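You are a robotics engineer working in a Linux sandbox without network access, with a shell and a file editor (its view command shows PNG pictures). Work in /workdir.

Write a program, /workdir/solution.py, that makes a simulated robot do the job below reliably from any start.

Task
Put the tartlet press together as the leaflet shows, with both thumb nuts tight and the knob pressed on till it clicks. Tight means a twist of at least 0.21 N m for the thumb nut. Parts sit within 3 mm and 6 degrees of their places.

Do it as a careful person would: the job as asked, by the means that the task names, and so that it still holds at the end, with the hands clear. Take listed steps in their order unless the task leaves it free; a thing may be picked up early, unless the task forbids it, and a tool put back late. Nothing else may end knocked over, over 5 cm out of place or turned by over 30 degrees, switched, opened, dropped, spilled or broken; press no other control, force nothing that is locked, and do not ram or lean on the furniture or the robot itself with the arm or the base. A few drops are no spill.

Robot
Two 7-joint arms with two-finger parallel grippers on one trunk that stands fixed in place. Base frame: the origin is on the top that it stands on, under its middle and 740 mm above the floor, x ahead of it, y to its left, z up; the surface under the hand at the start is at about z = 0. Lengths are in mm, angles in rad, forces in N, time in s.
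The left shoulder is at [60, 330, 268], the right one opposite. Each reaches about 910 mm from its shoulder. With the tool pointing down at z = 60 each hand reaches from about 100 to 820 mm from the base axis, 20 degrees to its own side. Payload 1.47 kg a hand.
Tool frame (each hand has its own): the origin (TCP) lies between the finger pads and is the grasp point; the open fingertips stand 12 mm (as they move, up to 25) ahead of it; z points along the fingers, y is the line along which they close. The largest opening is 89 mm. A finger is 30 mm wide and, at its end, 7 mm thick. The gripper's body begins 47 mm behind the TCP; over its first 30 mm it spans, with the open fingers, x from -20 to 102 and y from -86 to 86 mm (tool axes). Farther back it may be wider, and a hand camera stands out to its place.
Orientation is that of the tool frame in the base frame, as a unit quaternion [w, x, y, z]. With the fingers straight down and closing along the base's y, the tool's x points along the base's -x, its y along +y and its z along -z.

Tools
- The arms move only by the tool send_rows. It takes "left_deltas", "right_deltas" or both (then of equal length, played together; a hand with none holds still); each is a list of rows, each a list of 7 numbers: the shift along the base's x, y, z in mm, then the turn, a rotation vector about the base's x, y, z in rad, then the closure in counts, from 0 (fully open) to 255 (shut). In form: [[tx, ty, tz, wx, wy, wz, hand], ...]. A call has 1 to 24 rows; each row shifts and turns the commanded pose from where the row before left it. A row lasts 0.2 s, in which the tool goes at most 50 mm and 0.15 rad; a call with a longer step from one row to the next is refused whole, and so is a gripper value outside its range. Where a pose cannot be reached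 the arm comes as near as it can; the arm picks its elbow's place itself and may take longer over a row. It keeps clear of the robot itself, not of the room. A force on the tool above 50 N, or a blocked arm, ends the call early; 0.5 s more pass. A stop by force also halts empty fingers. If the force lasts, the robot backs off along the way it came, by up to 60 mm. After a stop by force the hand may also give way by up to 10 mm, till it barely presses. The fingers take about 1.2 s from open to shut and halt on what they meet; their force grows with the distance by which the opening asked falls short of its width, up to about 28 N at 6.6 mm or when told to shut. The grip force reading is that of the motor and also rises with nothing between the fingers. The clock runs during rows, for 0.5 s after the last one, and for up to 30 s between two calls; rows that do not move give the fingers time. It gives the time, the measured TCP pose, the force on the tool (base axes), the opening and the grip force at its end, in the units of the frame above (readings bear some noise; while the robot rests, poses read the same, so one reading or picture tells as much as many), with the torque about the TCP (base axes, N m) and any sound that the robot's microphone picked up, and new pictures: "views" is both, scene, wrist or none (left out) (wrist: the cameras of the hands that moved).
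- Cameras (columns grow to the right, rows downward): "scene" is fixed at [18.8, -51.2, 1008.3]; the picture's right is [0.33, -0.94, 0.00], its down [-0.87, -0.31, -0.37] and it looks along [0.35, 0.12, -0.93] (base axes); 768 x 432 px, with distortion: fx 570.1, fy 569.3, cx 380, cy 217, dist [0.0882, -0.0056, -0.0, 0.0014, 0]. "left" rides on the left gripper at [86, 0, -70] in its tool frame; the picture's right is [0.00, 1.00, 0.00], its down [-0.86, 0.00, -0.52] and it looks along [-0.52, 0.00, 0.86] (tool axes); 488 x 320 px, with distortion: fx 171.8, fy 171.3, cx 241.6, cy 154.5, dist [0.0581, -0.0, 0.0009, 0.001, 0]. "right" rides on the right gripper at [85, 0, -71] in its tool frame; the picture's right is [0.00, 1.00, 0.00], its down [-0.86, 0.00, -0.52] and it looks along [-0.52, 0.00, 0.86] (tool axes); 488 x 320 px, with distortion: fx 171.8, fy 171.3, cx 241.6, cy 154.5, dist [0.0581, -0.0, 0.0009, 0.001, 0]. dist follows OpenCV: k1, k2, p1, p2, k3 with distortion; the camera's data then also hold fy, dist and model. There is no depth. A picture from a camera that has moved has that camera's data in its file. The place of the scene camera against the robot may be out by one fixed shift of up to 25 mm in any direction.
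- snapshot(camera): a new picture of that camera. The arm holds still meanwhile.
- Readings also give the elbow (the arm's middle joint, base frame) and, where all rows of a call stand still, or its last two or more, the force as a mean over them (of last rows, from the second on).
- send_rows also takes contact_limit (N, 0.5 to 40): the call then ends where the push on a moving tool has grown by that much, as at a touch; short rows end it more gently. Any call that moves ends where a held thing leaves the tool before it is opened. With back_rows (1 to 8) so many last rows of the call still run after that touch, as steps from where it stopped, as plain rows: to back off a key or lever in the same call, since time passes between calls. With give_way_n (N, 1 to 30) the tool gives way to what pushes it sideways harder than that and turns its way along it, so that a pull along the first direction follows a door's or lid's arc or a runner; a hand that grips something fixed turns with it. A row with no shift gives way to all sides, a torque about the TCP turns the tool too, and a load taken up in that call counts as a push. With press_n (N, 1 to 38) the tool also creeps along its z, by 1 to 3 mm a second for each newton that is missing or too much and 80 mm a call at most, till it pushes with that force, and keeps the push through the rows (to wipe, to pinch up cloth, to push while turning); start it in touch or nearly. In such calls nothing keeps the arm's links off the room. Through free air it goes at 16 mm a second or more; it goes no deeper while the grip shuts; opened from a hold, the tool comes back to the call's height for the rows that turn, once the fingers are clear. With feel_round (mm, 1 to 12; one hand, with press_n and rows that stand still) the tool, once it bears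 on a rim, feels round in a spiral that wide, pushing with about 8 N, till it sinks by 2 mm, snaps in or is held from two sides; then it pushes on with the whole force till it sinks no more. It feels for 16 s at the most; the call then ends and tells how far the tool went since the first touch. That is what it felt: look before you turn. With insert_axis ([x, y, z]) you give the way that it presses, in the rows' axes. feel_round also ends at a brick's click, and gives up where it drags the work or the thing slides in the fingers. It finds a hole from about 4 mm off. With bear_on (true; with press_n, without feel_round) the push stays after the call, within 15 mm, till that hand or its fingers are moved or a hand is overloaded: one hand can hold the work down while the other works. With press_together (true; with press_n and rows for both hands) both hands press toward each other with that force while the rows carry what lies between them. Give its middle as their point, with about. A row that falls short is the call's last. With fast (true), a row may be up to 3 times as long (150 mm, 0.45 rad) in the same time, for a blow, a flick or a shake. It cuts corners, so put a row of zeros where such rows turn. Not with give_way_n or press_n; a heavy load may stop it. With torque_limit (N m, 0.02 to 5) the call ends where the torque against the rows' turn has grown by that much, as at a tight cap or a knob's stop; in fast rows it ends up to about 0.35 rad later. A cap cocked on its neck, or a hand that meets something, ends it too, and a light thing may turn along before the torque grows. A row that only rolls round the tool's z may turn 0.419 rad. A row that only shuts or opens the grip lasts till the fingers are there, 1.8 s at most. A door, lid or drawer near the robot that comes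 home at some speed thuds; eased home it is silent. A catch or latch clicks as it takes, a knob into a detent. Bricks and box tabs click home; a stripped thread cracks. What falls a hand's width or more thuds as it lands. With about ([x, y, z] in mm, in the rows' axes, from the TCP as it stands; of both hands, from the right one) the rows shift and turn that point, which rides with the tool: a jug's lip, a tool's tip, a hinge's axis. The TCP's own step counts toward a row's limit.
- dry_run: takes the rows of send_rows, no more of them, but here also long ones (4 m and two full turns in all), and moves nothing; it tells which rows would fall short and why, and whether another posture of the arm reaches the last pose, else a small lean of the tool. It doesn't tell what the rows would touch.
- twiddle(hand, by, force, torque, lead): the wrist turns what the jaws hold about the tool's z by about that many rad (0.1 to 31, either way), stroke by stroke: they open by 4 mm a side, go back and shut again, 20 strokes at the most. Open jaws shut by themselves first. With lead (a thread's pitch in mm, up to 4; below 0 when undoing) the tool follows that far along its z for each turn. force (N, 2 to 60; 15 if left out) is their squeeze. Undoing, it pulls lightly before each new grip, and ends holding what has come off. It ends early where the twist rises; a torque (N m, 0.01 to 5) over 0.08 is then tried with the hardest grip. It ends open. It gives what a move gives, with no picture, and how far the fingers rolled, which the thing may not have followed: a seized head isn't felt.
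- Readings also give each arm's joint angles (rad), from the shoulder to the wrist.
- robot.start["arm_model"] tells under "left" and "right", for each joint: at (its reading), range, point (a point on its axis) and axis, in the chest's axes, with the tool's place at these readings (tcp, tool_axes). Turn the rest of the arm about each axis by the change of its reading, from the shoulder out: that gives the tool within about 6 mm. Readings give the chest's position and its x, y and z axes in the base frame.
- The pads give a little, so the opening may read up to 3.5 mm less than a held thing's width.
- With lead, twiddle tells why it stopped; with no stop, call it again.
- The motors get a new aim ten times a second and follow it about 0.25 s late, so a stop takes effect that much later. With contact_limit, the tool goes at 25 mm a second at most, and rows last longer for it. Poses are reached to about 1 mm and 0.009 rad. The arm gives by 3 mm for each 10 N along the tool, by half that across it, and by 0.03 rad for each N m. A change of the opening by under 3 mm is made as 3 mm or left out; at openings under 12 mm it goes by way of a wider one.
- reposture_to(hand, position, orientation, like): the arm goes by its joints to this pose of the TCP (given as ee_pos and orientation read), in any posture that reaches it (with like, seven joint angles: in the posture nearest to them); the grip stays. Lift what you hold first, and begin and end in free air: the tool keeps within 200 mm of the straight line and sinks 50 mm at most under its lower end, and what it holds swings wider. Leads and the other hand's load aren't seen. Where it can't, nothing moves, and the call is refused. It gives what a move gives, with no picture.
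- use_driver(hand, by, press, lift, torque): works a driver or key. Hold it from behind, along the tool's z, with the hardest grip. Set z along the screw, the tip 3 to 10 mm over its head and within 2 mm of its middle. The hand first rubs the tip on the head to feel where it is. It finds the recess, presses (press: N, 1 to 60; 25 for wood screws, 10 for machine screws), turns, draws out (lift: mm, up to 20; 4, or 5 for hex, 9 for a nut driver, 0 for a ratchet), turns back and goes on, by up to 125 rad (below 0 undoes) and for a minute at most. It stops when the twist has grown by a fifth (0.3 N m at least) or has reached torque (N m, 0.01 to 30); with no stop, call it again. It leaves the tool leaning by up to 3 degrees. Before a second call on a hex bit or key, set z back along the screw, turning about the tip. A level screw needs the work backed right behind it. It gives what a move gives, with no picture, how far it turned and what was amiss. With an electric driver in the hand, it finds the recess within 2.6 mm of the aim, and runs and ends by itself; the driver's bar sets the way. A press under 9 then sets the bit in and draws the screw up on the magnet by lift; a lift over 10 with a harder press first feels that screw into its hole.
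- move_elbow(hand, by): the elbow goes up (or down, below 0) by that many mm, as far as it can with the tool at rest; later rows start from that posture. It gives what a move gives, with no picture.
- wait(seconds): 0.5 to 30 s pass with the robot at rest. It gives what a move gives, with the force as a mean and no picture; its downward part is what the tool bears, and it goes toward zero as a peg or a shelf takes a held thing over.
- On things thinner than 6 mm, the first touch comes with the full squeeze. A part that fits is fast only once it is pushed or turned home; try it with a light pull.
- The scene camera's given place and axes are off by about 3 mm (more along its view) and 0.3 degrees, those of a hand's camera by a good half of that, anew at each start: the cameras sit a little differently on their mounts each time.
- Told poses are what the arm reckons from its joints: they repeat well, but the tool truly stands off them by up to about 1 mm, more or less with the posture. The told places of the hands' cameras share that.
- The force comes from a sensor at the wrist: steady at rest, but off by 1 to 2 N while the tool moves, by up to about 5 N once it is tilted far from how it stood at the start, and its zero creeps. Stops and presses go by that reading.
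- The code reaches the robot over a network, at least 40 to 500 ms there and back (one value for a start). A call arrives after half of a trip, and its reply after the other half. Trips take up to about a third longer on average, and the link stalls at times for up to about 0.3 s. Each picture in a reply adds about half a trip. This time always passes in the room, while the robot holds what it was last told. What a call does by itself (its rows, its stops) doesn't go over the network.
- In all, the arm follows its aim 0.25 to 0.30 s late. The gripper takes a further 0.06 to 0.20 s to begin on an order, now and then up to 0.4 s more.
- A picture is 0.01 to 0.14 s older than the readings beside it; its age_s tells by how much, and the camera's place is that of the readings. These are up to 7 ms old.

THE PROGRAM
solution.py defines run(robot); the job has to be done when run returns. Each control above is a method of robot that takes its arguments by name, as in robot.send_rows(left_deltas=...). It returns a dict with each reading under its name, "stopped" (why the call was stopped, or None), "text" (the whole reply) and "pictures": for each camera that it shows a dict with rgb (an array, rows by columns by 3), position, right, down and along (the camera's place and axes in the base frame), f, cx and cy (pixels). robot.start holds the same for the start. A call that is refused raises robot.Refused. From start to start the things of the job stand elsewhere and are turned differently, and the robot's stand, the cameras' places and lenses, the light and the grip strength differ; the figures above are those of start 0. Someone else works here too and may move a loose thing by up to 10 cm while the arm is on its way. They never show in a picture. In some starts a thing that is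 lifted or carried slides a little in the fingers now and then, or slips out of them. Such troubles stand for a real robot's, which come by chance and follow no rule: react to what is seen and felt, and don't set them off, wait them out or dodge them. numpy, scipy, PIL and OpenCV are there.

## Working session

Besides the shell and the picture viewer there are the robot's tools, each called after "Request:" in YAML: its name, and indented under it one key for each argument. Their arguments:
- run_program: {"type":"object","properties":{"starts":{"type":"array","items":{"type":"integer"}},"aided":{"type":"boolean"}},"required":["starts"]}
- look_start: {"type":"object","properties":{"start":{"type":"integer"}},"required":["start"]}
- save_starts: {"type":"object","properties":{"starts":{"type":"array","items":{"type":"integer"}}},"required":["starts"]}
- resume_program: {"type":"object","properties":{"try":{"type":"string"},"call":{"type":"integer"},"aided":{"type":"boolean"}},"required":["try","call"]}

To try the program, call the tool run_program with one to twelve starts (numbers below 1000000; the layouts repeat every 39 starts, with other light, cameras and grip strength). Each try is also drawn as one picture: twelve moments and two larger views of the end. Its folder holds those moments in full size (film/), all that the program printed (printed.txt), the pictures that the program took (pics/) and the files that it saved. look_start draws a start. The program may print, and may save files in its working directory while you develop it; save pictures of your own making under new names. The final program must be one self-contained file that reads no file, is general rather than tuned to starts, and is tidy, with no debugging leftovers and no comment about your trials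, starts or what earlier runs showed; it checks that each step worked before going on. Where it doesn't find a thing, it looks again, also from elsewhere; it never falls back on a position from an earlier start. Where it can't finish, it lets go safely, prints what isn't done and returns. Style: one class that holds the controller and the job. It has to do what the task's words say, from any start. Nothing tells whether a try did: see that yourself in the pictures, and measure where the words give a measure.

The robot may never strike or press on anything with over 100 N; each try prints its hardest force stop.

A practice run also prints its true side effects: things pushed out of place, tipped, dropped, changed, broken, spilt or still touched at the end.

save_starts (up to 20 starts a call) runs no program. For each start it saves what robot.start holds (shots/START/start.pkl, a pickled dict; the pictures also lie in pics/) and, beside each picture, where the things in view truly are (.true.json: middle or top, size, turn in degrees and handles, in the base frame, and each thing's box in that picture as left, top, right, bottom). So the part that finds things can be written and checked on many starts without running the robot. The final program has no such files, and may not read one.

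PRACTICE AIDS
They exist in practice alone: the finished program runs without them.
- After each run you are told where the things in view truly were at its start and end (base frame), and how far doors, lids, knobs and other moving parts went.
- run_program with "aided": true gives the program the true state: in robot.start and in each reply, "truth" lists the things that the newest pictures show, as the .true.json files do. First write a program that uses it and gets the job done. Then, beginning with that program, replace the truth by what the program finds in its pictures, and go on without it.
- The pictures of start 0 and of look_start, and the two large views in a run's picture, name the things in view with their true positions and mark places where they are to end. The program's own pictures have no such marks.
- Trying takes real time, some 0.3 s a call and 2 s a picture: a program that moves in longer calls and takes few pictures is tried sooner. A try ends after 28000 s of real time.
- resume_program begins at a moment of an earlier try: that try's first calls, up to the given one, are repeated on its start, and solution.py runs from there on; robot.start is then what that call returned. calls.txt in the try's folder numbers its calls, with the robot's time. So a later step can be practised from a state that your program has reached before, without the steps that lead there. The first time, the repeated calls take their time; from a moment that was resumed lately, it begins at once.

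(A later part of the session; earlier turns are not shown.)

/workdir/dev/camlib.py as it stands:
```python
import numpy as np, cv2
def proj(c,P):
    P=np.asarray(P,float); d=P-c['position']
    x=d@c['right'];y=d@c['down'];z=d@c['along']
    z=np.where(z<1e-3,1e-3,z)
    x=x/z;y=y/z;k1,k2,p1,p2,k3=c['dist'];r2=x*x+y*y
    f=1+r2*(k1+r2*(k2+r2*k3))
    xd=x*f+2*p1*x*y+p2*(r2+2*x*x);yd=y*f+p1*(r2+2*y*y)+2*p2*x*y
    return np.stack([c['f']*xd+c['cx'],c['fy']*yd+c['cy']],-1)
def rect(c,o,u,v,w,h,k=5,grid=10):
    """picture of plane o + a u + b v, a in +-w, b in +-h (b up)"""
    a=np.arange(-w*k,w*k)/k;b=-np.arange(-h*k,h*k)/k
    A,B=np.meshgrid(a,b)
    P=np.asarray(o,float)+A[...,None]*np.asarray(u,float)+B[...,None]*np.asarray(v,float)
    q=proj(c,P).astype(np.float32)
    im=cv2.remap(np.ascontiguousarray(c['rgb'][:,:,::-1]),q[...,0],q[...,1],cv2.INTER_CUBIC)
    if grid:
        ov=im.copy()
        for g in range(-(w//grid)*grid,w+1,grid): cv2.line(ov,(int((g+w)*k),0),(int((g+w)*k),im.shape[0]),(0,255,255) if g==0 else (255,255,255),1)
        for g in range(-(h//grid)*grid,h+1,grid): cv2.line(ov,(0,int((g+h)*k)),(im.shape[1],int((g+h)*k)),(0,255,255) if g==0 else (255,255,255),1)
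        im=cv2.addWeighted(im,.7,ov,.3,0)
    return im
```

View /workdir/tmp/a.png

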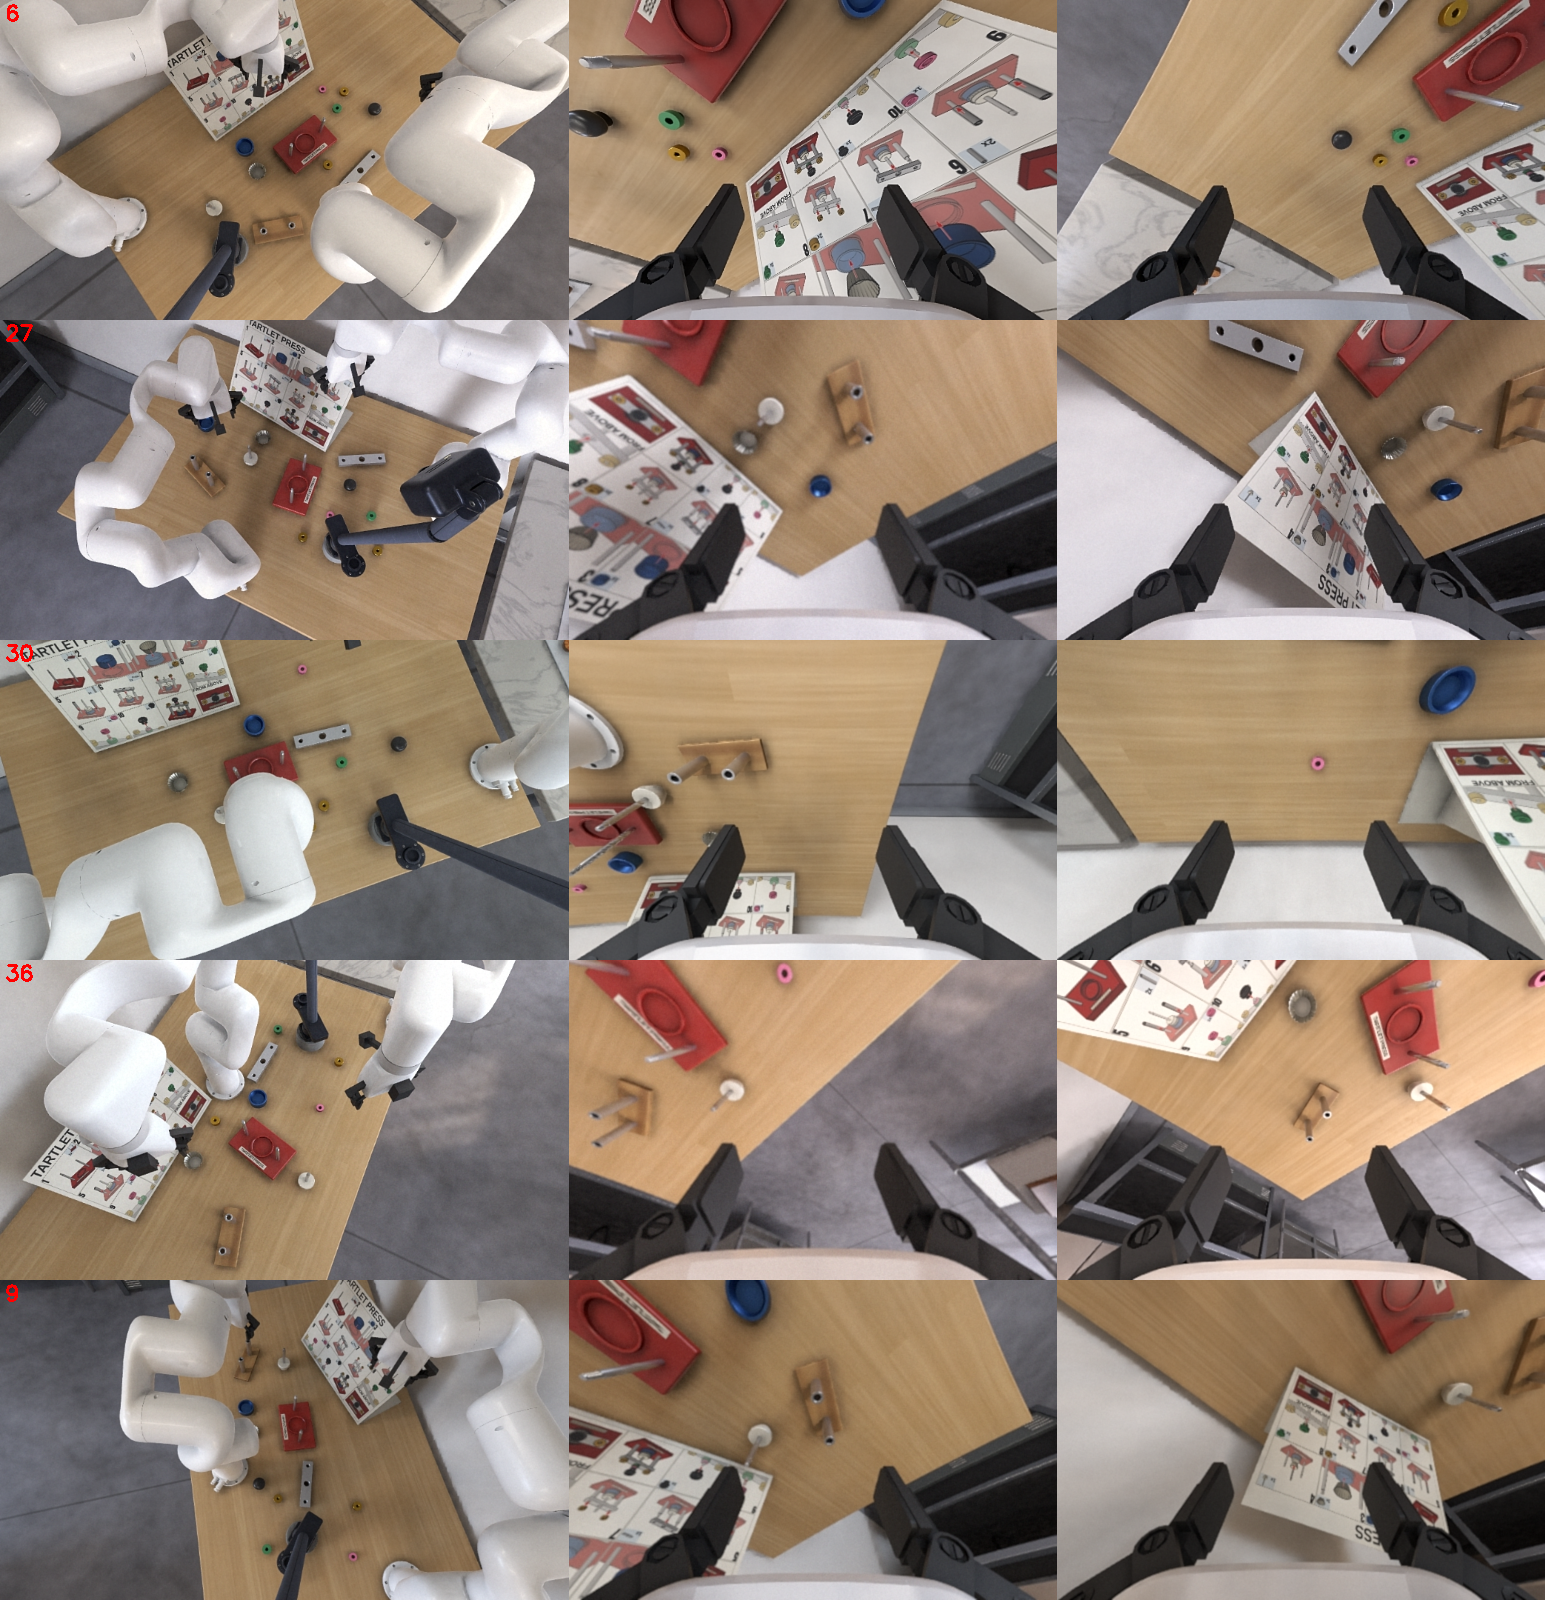

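View /workdir/tmp/b.png

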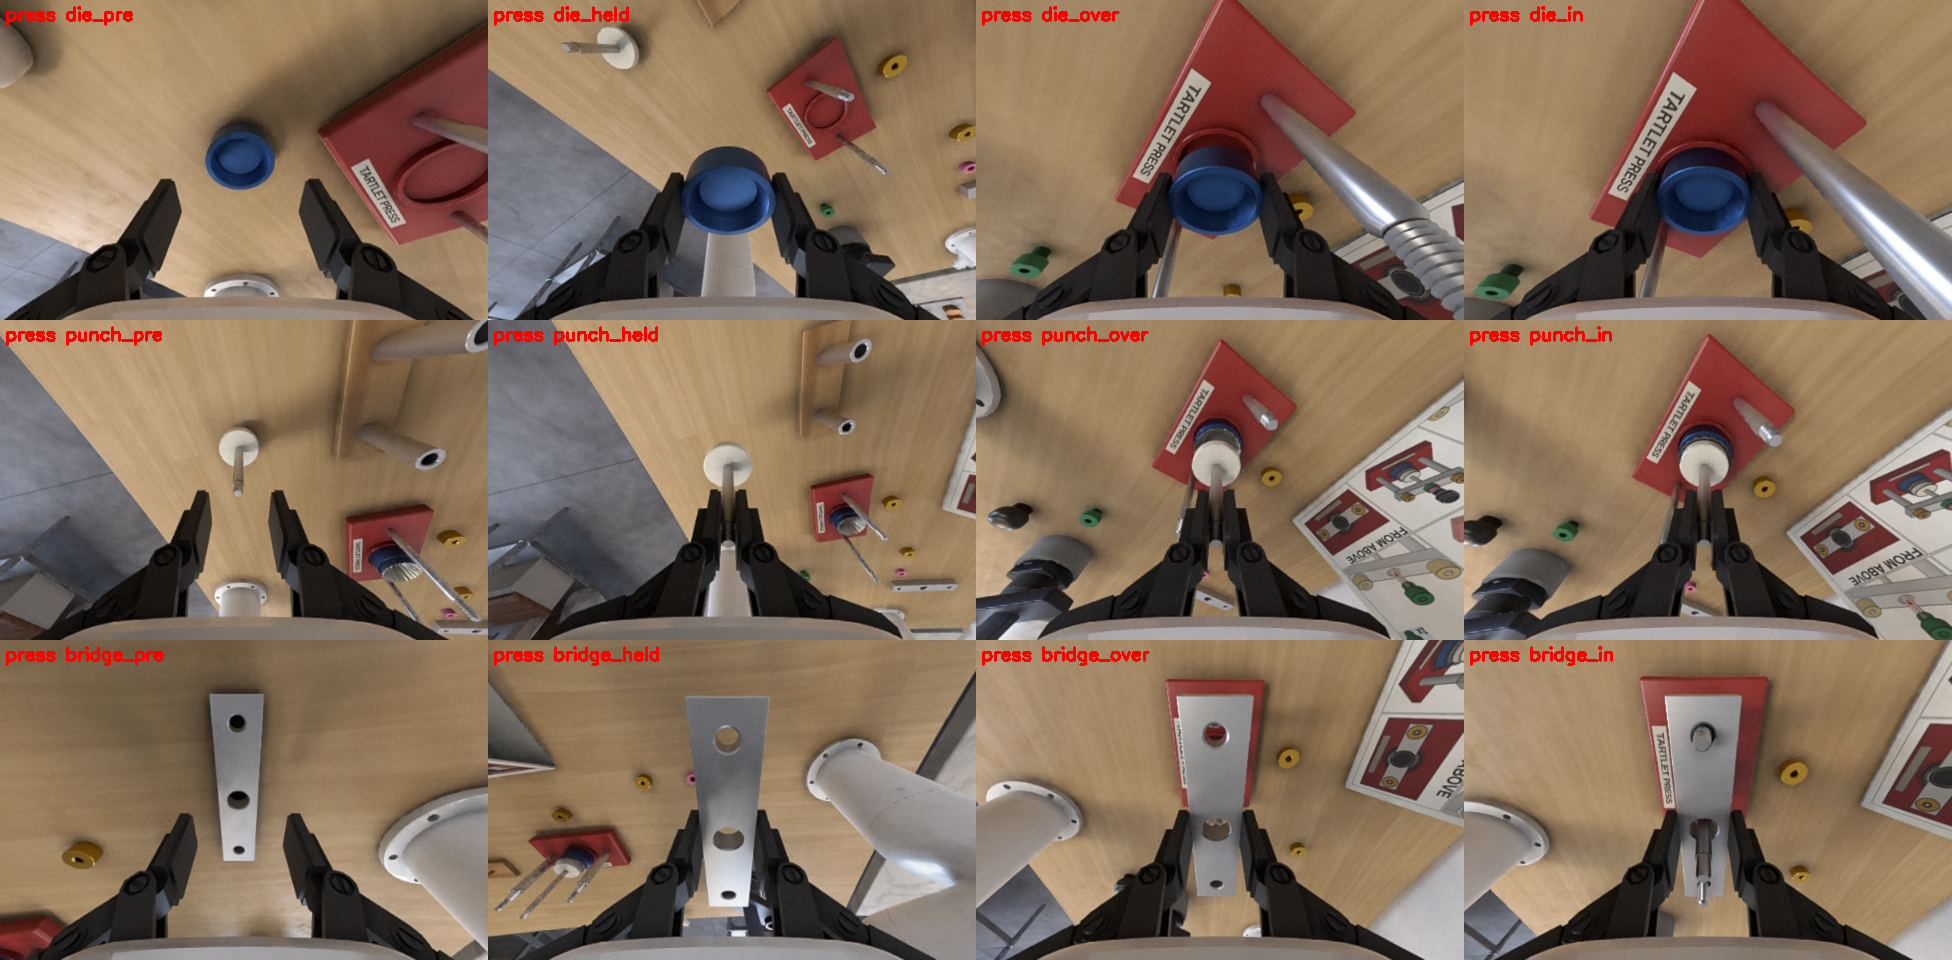

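```bash
cd /workdir && cat dev/ov.py | head -60; python - <<'E'
import pickle
T=pickle.load(open('tmp/allt.pkl','rb'))
for t in T[22]: print(t)
for s in range(39): print(s,[ (t['centre'],t['yaw'],t['size']) for t in T[s] if t['name']=='leaflet'],len(T[s]))
E
python -c "import matplotlib; print(matplotlib.__version__)"
```

```text
import sys;sys.path.insert(0,'dev')
from camlib import *
import pickle
def rot(axis,a):
    c,s=np.cos(a),np.sin(a)
    return np.array([[c,-s,0],[s,c,0],[0,0,1]]) if axis=='z' else np.array([[c,0,s],[0,1,0],[-s,0,c]])
def frames(h,q):
    q=np.array(q)*([-1,1,-1,1,-1,1,-1] if h=='left' else 1)
    o=np.array([60,330 if h=='left' else -330,268.]);R=np.eye(3);out=[]
    offs=[(0,0,0),(0,0,0),(0,0,0),(52.5,0,293),(-77.5,0,342.5),(0,0,0),(-76,0,97)]
    for i in range(7):
        o=o+R@np.array(offs[i]);R=R@rot('zy'[i%2],q[i]);out.append((o,R))
    return out
SP=[(0,0,0,0,50),(0,0,45,0,50),(1,0,90,0,50),(1,0,90,55,48),(1,0,60,105,48),(1,0,0,120,48),(1,0,0,175,48),
 (2,0,0,230,48),(2,20,0,275,48),(2,52,-10,293,46),(3,0,-55,0,46),(3,0,-95,0,42),(3,-38,-95,35,42),(3,-70,-85,70,42),(3,-77,-40,75,44),(3,-77,0,85,44),(3,-77,0,135,44),
 (4,0,0,-155,44),(4,0,-30,-115,36),(4,0,-60,-85,28),(4,0,-65,-45,28),(4,0,-50,0,38),(5,0,0,0,40),(5,-40,0,0,44),(5,-76,0,-10,40),(5,-76,0,35,39),(5,-76,0,75,39)]
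ims=[]
for i in (2,5,6,15,16,18):
    s=pickle.load(open(f'shots/{i}/start.pkl','rb'));c=s['pictures']['scene'];im=c['rgb'][:,:,::-1].copy()
    for h in ('left','right'):
        F=frames(h,s[h+'_joint angles'])
        for k,x,y,z,r in SP:
            P=F[k][0]+F[k][1]@np.array([x,y*(-1 if h=='left' else 1),z]);u=proj(c,P);d=(P-c['position'])@c['along']
            if abs(u).max()<3000: cv2.circle(im,tuple(u.astype(int).tolist()),int(r*c['f']/d),[(255,0,0),(0,0,255),(0,160,0),(255,0,255),(0,140,255),(200,200,0)][k],1)
    ims.append(im)
cv2.imwrite('tmp/a.png',np.vstack([np.hstack(ims[k:k+2]) for k in range(0,6,2)]))
{'name': 'tartlet press base', 'centre': [355.0, 201.0, 67.0], 'size': [180.0, 115.0, 133.0], 'yaw': -133.0, 'tilt': 0, 'foot_top_z': [0.0, 133.0], 'box': [308, -26, 488, 69]}
{'name': 'press die', 'centre': [344.0, 367.0, 12.0], 'size': [58.0, 58.0, 24.0], 'yaw': 111.0, 'tilt': 0, 'foot_top_z': [0.0, 24.0], 'box': [466, -30, 524, 0]}
{'name': 'fluted tartlet tin', 'centre': [561.0, 338.0, 11.0], 'size': [54.0, 54.0, 22.0], 'yaw': 155.0, 'tilt': 0, 'foot_top_z': [0.0, 22.0], 'box': [384, 109, 418, 135]}
{'name': 'press punch', 'centre': [404.0, 528.0, 58.0], 'size': [48.0, 48.0, 117.0], 'yaw': -172.0, 'tilt': 0, 'foot_top_z': [0.0, 117.0]}
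{'name': 'spacer sleeve', 'centre': [554.0, 456.0, 52.0], 'size': [20.0, 19.0, 80.0], 'yaw': -139.0, 'tilt': 0, 'foot_top_z': [12.0, 92.0], 'box': [457, 110, 513, 137]}
{'name': 'spacer sleeve', 'centre': [494.0, 403.0, 52.0], 'size': [20.0, 19.0, 80.0], 'yaw': -139.0, 'tilt': 0, 'foot_top_z': [12.0, 92.0], 'box': [448, 78, 515, 102]}
{'name': 'press bridge', 'centre': [261.0, -232.0, 8.0], 'size': [158.0, 34.0, 16.0], 'yaw': 131.0, 'tilt': 0, 'foot_top_z': [0.0, 16.0]}
{'name': 'guide bush', 'centre': [113.0, 91.0, 12.0], 'size': [30.0, 30.0, 24.0], 'yaw': -71.0, 'tilt': 0, 'foot_top_z': [0.0, 24.0]}
{'name': 'stop ring', 'centre': [270.0, -133.0, 5.0], 'size': [24.0, 24.0, 10.0], 'yaw': 33.0, 'tilt': 0, 'foot_top_z': [0.0, 11.0]}
{'name': 'thumb nut', 'centre': [429.0, 123.0, 7.0], 'size': [29.0, 28.0, 14.0], 'yaw': 30.0, 'tilt': 0, 'foot_top_z': [0.0, 14.0], 'box': [298, 41, 317, 61]}
{'name': 'thumb nut', 'centre': [339.0, -64.0, 7.0], 'size': [29.0, 28.0, 14.0], 'yaw': -27.0, 'tilt': 0, 'foot_top_z': [0.0, 14.0], 'box': [189, -12, 205, -6]}
{'name': 'palm knob', 'centre': [1.0, 120.0, 18.0], 'size': [42.0, 42.0, 35.0], 'yaw': 102.0, 'tilt': 0, 'foot_top_z': [0.0, 35.0]}
{'name': 'leaflet', 'centre': [677.0, 116.0, 133.0], 'size': [420.0, 193.0, 265.0], 'yaw': -130.0, 'tilt': 0, 'foot_top_z': [0.0, 265.0], 'box': [169, 75, 375, 300]}
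{'name': 'peg rack', 'centre': [524.0, 429.0, 17.0], 'size': [150.0, 60.0, 34.0], 'yaw': -139.0, 'tilt': 0, 'foot_top_z': [0.0, 34.0], 'box': [423, 56, 488, 137]}
0 [([620.0, 237.0, 133.0], -88.0, [420.0, 193.0, 265.0])] 14
1 [([542.0, -54.0, 133.0], -126.0, [420.0, 193.0, 265.0])] 14
2 [([567.0, 416.0, 133.0], -93.0, [420.0, 193.0, 265.0])] 11
3 [([620.0, 272.0, 133.0], -84.0, [420.0, 193.0, 265.0])] 13
4 [([606.0, 338.0, 133.0], -90.0, [420.0, 193.0, 265.0])] 14
5 [([590.0, 332.0, 133.0], -86.0, [420.0, 193.0, 265.0])] 14
6 [([545.0, 17.0, 133.0], -45.0, [420.0, 193.0, 265.0])] 13
7 [([633.0, 367.0, 133.0], -86.0, [420.0, 193.0, 265.0])] 13
8 [([515.0, -19.0, 133.0], -135.0, [420.0, 193.0, 265.0])] 13
9 [([631.0, 170.0, 133.0], -118.0, [420.0, 193.0, 265.0])] 14
10 [([620.0, 307.0, 133.0], -83.0, [420.0, 193.0, 265.0])] 14
11 [([614.0, 73.0, 133.0], -131.0, [420.0, 193.0, 265.0])] 12
12 [([592.0, 279.0, 133.0], -98.0, [420.0, 193.0, 265.0])] 14
13 [([601.0, 139.0, 133.0], -94.0, [420.0, 193.0, 265.0])] 13
14 [([638.0, 341.0, 133.0], -86.0, [420.0, 193.0, 265.0])] 14
15 [([635.0, 58.0, 133.0], -132.0, [420.0, 193.0, 265.0])] 13
16 [([681.0, 69.0, 133.0], -138.0, [420.0, 193.0, 265.0])] 14
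17 [([613.0, 167.0, 133.0], -96.0, [420.0, 193.0, 265.0])] 14
18 [([604.0, 328.0, 133.0], -94.0, [420.0, 193.0, 265.0])] 14
19 [([554.0, 23.0, 133.0], -129.0, [420.0, 193.0, 265.0])] 14
20 [([544.0, 320.0, 133.0], -89.0, [420.0, 193.0, 265.0])] 14
21 [([504.0, 438.0, 133.0], -87.0, [420.0, 193.0, 265.0])] 11
22 [([677.0, 116.0, 133.0], -130.0, [420.0, 193.0, 265.0])] 14
23 [([603.0, 231.0, 133.0], -88.0, [420.0, 193.0, 265.0])] 14
24 [([571.0, 449.0, 133.0], -94.0, [420.0, 193.0, 265.0])] 14
25 [([597.0, 396.0, 133.0], -91.0, [420.0, 193.0, 265.0])] 14
26 [([613.0, -8.0, 133.0], -132.0, [420.0, 193.0, 265.0])] 14
27 [([552.0, -38.0, 133.0], -144.0, [420.0, 193.0, 265.0])] 14
28 [([601.0, 305.0, 133.0], -90.0, [420.0, 193.0, 265.0])] 14
29 [([648.0, 307.0, 133.0], -88.0, [420.0, 193.0, 265.0])] 14
30 [] 13
31 [([582.0, -41.0, 133.0], -138.0, [420.0, 193.0, 265.0])] 13
32 [] 13
33 [([624.0, 300.0, 133.0], -89.0, [420.0, 193.0, 265.0])] 13
34 [([628.0, 220.0, 133.0], -88.0, [420.0, 193.0, 265.0])] 14
35 [([602.0, 11.0, 133.0], -141.0, [420.0, 193.0, 265.0])] 13
36 [([179.0, -608.0, 133.0], 134.0, [420.0, 193.0, 265.0])] 13
37 [([636.0, 343.0, 133.0], -88.0, [420.0, 193.0, 265.0])] 14
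38 [([624.0, 228.0, 133.0], -95.0, [420.0, 193.0, 265.0])] 13Traceback (most recent call last):
  File "<string>", line 1, in <module>
    import matplotlib; print(matplotlib.__version__)
    ^^^^^^^^^^^^^^^^^
ModuleNotFoundError: No module named 'matplotlib'
```

```bash
cd /workdir && cat > tmp/col.py <<'E'
import sys;sys.path.insert(0,'dev')
from camlib import *
import pickle
T=pickle.load(open('tmp/allt.pkl','rb'))
def feats(rgb):
    L=np.log(cv2.GaussianBlur(rgb.astype(np.float32),(0,0),.7)+6)
    a,b,l=L[...,0]-L[...,1],L[...,2]-L[...,1],L[...,1]
    m=(a>.08)&(a<.45)&(b<-.17)&(b>-.7)&(l>4.1)
    ref=[np.median(x[m]) for x in(a,b,l)]
    return np.stack([a,b,l],-1),np.array(ref)
K={'press die':(24,25,(255,0,0)),'guide bush':(24,10.5,(0,160,0)),'stop ring':(10.5,8.7,(255,0,255)),'thumb nut':(14,10,(0,200,255)),'palm knob':(35,8,(0,0,0)),'press punch':(28,16,(200,200,0)),'fluted tartlet tin':(8,12,(128,128,128)),'press bridge':(16,13,(180,100,100)),'tartlet press base':(21,44,(0,0,255)),'peg rack':(12,20,(0,70,140))}
A=np.full((900,1800,3),255,np.uint8);refs=[];S={}
def dot(v,c):
    cv2.circle(A,(int(450+v[0]*300),int(600-v[1]*300)),2,c,-1);cv2.circle(A,(int(1350+v[2]*200),int(600-v[1]*300)),2,c,-1)
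for s in range(39):
    P=pickle.load(open(f'shots/{s}/start.pkl','rb'))['pictures']
    for n in('left','right'):
        c=P[n];F,ref=feats(c['rgb']);refs.append(ref)
        for t in T[s]:
            if t['name'] not in K: continue
            z,r,col=K[t['name']];an=np.arange(8)*np.pi/4
            u=proj(c,np.c_[t['centre'][0]+r*np.cos(an),t['centre'][1]+r*np.sin(an),an*0+z]).round().astype(int)
            if u.min()<0 or u[:,0].max()>487 or u[:,1].max()>175: continue
            v=np.median(F[u[:,1],u[:,0]],0)-ref;dot(v,col);S.setdefault(t['name'],[]).append(v)
print(np.percentile(refs,[0,5,50,95,100],axis=0).round(2))
for k,v in S.items(): print(k,len(v),np.percentile(v,[3,20,50,80,97],axis=0).T.round(2).tolist())
for k in np.arange(-1.5,2,.5):
    cv2.line(A,(int(450+k*300),0),(int(450+k*300),900),(200,200,200) if k else (0,0,0));cv2.line(A,(0,int(600-k*300)),(1800,int(600-k*300)),(200,200,200) if k else (0,0,0));cv2.line(A,(int(1350+k*200),0),(int(1350+k*200),900),(200,200,200) if k else (0,0,0))
cv2.imwrite('tmp/a.png',A)
E
python tmp/col.py
```

```text
[[ 0.09 -0.36  4.49]
 [ 0.14 -0.34  4.68]
 [ 0.19 -0.29  4.86]
 [ 0.23 -0.23  5.06]
 [ 0.25 -0.19  5.14]]
fluted tartlet tin 30 [[-0.16, -0.15, -0.15, -0.13, -0.13], [0.15, 0.18, 0.2, 0.22, 0.23], [-0.67, -0.56, -0.41, -0.32, -0.19]]
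press punch 42 [[-0.17, -0.17, -0.16, -0.15, -0.14], [0.23, 0.23, 0.24, 0.24, 0.25], [0.15, 0.21, 0.3, 0.36, 0.39]]
thumb nut 41 [[0.05, 0.06, 0.07, 0.08, 0.1], [-0.75, -0.67, -0.62, -0.57, -0.52], [-0.42, -0.35, -0.24, -0.15, 0.02]]
tartlet press base 41 [[0.6, 0.63, 0.69, 0.73, 0.79], [0.21, 0.22, 0.23, 0.25, 0.26], [-1.17, -1.04, -0.99, -0.9, -0.72]]
press bridge 27 [[-0.19, -0.19, -0.18, -0.17, -0.16], [0.28, 0.3, 0.31, 0.31, 0.32], [0.08, 0.12, 0.15, 0.21, 0.26]]
stop ring 18 [[0.26, 0.29, 0.32, 0.34, 0.39], [0.41, 0.45, 0.48, 0.51, 0.52], [-0.47, -0.22, -0.19, -0.15, -0.11]]
palm knob 11 [[-0.17, -0.17, -0.16, -0.14, -0.13], [0.26, 0.28, 0.3, 0.31, 0.32], [-1.17, -1.1, -1.03, -0.97, -0.56]]
press die 20 [[-0.64, -0.6, -0.51, -0.44, -0.33], [0.6, 0.68, 0.73, 0.76, 0.82], [-0.98, -0.9, -0.78, -0.61, -0.55]]
peg rack 29 [[0.02, 0.04, 0.07, 0.08, 0.09], [-0.1, -0.08, -0.07, -0.03, 0.02], [-0.41, -0.26, -0.21, -0.16, -0.14]]
guide bush 19 [[-0.79, -0.75, -0.73, -0.68, -0.6], [-0.11, -0.1, -0.09, -0.08, -0.06], [-0.32, -0.18, -0.09, -0.03, -0.0]]
```

View /workdir/tmp/a.png

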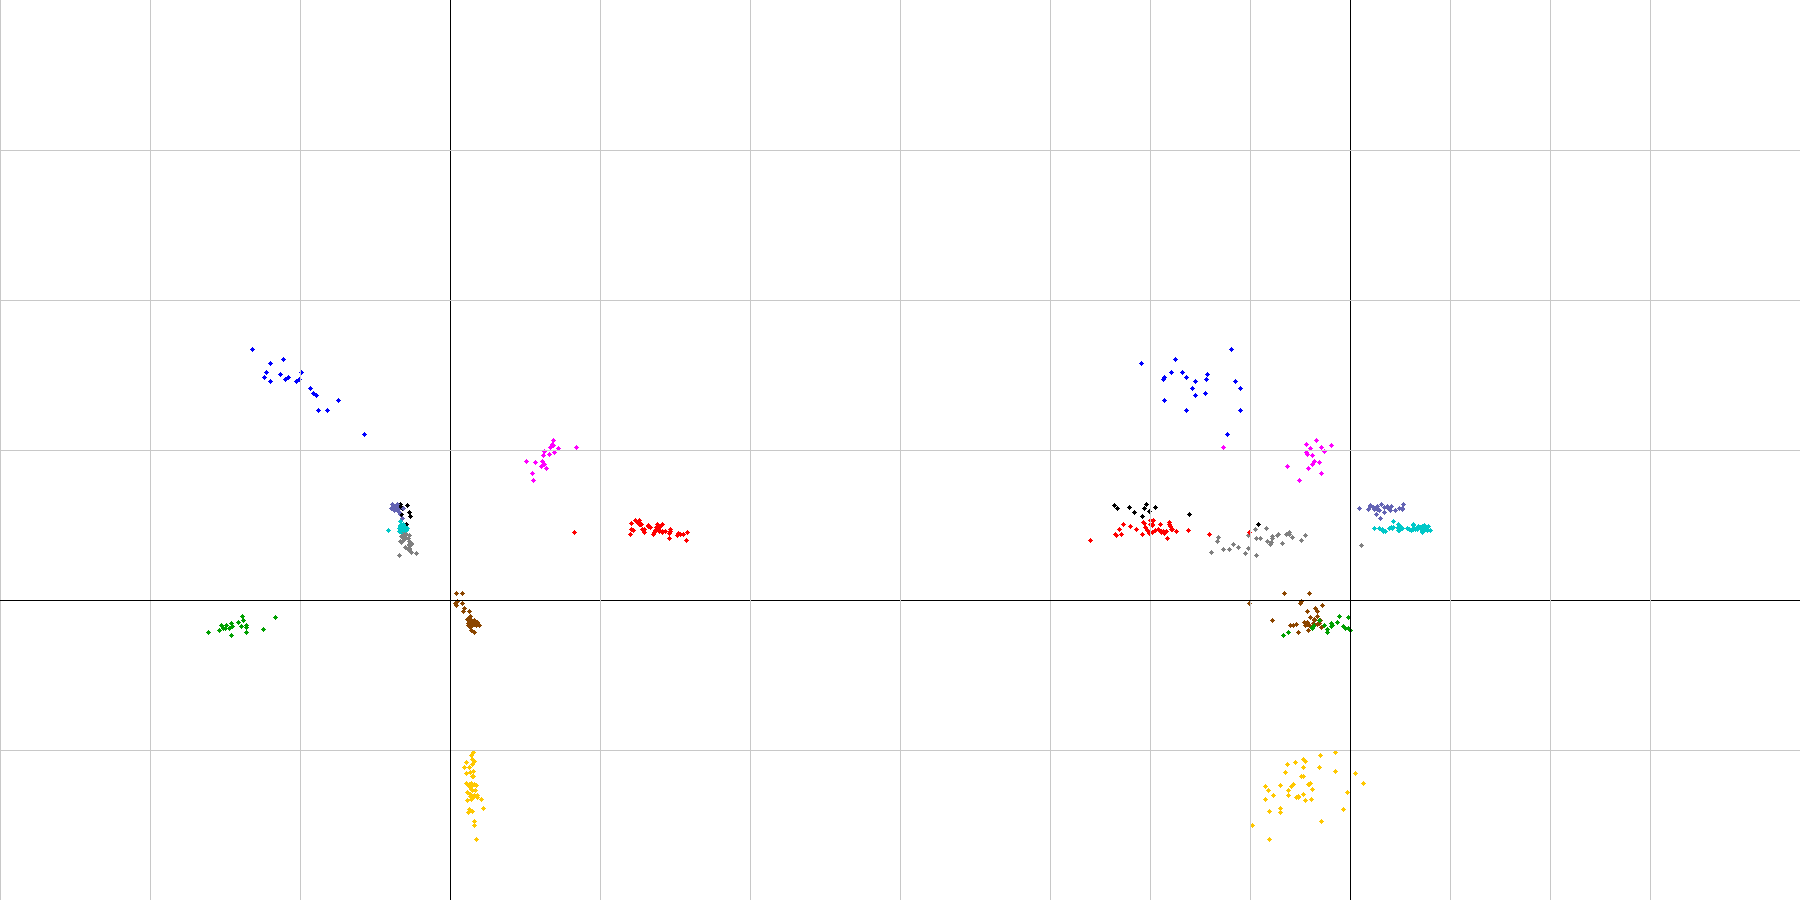

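```bash
cd /workdir && cat > tmp/lf.py <<'E'
import sys;sys.path.insert(0,'dev')
from camlib import *
import pickle
T=pickle.load(open('tmp/allt.pkl','rb'))
ims=[]
for s,n in((9,'scene'),(27,'scene'),(36,'scene'),(6,'scene')):
    c=pickle.load(open(f'shots/{s}/start.pkl','rb'))['pictures'][n]
    t=[t for t in T[s] if t['name']=='leaflet'][0];y=np.radians(t['yaw']);u=np.array([np.cos(y),np.sin(y),0]);v=np.array([-np.sin(y),np.cos(y),0]);o=np.array([*t['centre'][:2],0])
    im=cv2.resize(c['rgb'][:,:,::-1],None,fx=2.5,fy=2.5,interpolation=cv2.INTER_CUBIC)
    def L(a,b,col):
        P=[o+u*p[0]+v*p[1]+[0,0,p[2]] for p in(a,b)];q=(proj(c,np.linspace(P[0],P[1],12))+.5)*2.5-.5
        cv2.polylines(im,[q.round().astype(np.int32)],False,col,1)
    for top,col in((96,(0,0,255)),(40,(0,255,0))):
        L((-210,-96,0),(210,-96,0),col);L((-210,-96,0),(-210,top,265),col);L((210,-96,0),(210,top,265),col);L((-210,top,265),(210,top,265),col)
    L((-210,96,0),(210,96,0),(255,0,0));L((210,96,0),(210,-96,0),(255,0,0));L((-210,96,0),(-210,-96,0),(255,0,0))
    m=proj(c,o+[0,0,100])*2.5;x0=int(np.clip(m[0]-400,0,im.shape[1]-800));y0=int(np.clip(m[1]-350,0,im.shape[0]-700))
    ims.append(im[y0:y0+700,x0:x0+800])
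cv2.imwrite('tmp/a.png',np.vstack([np.hstack(ims[:2]),np.hstack(ims[2:])]))
E
python tmp/lf.py
```

```text
(no output)
```

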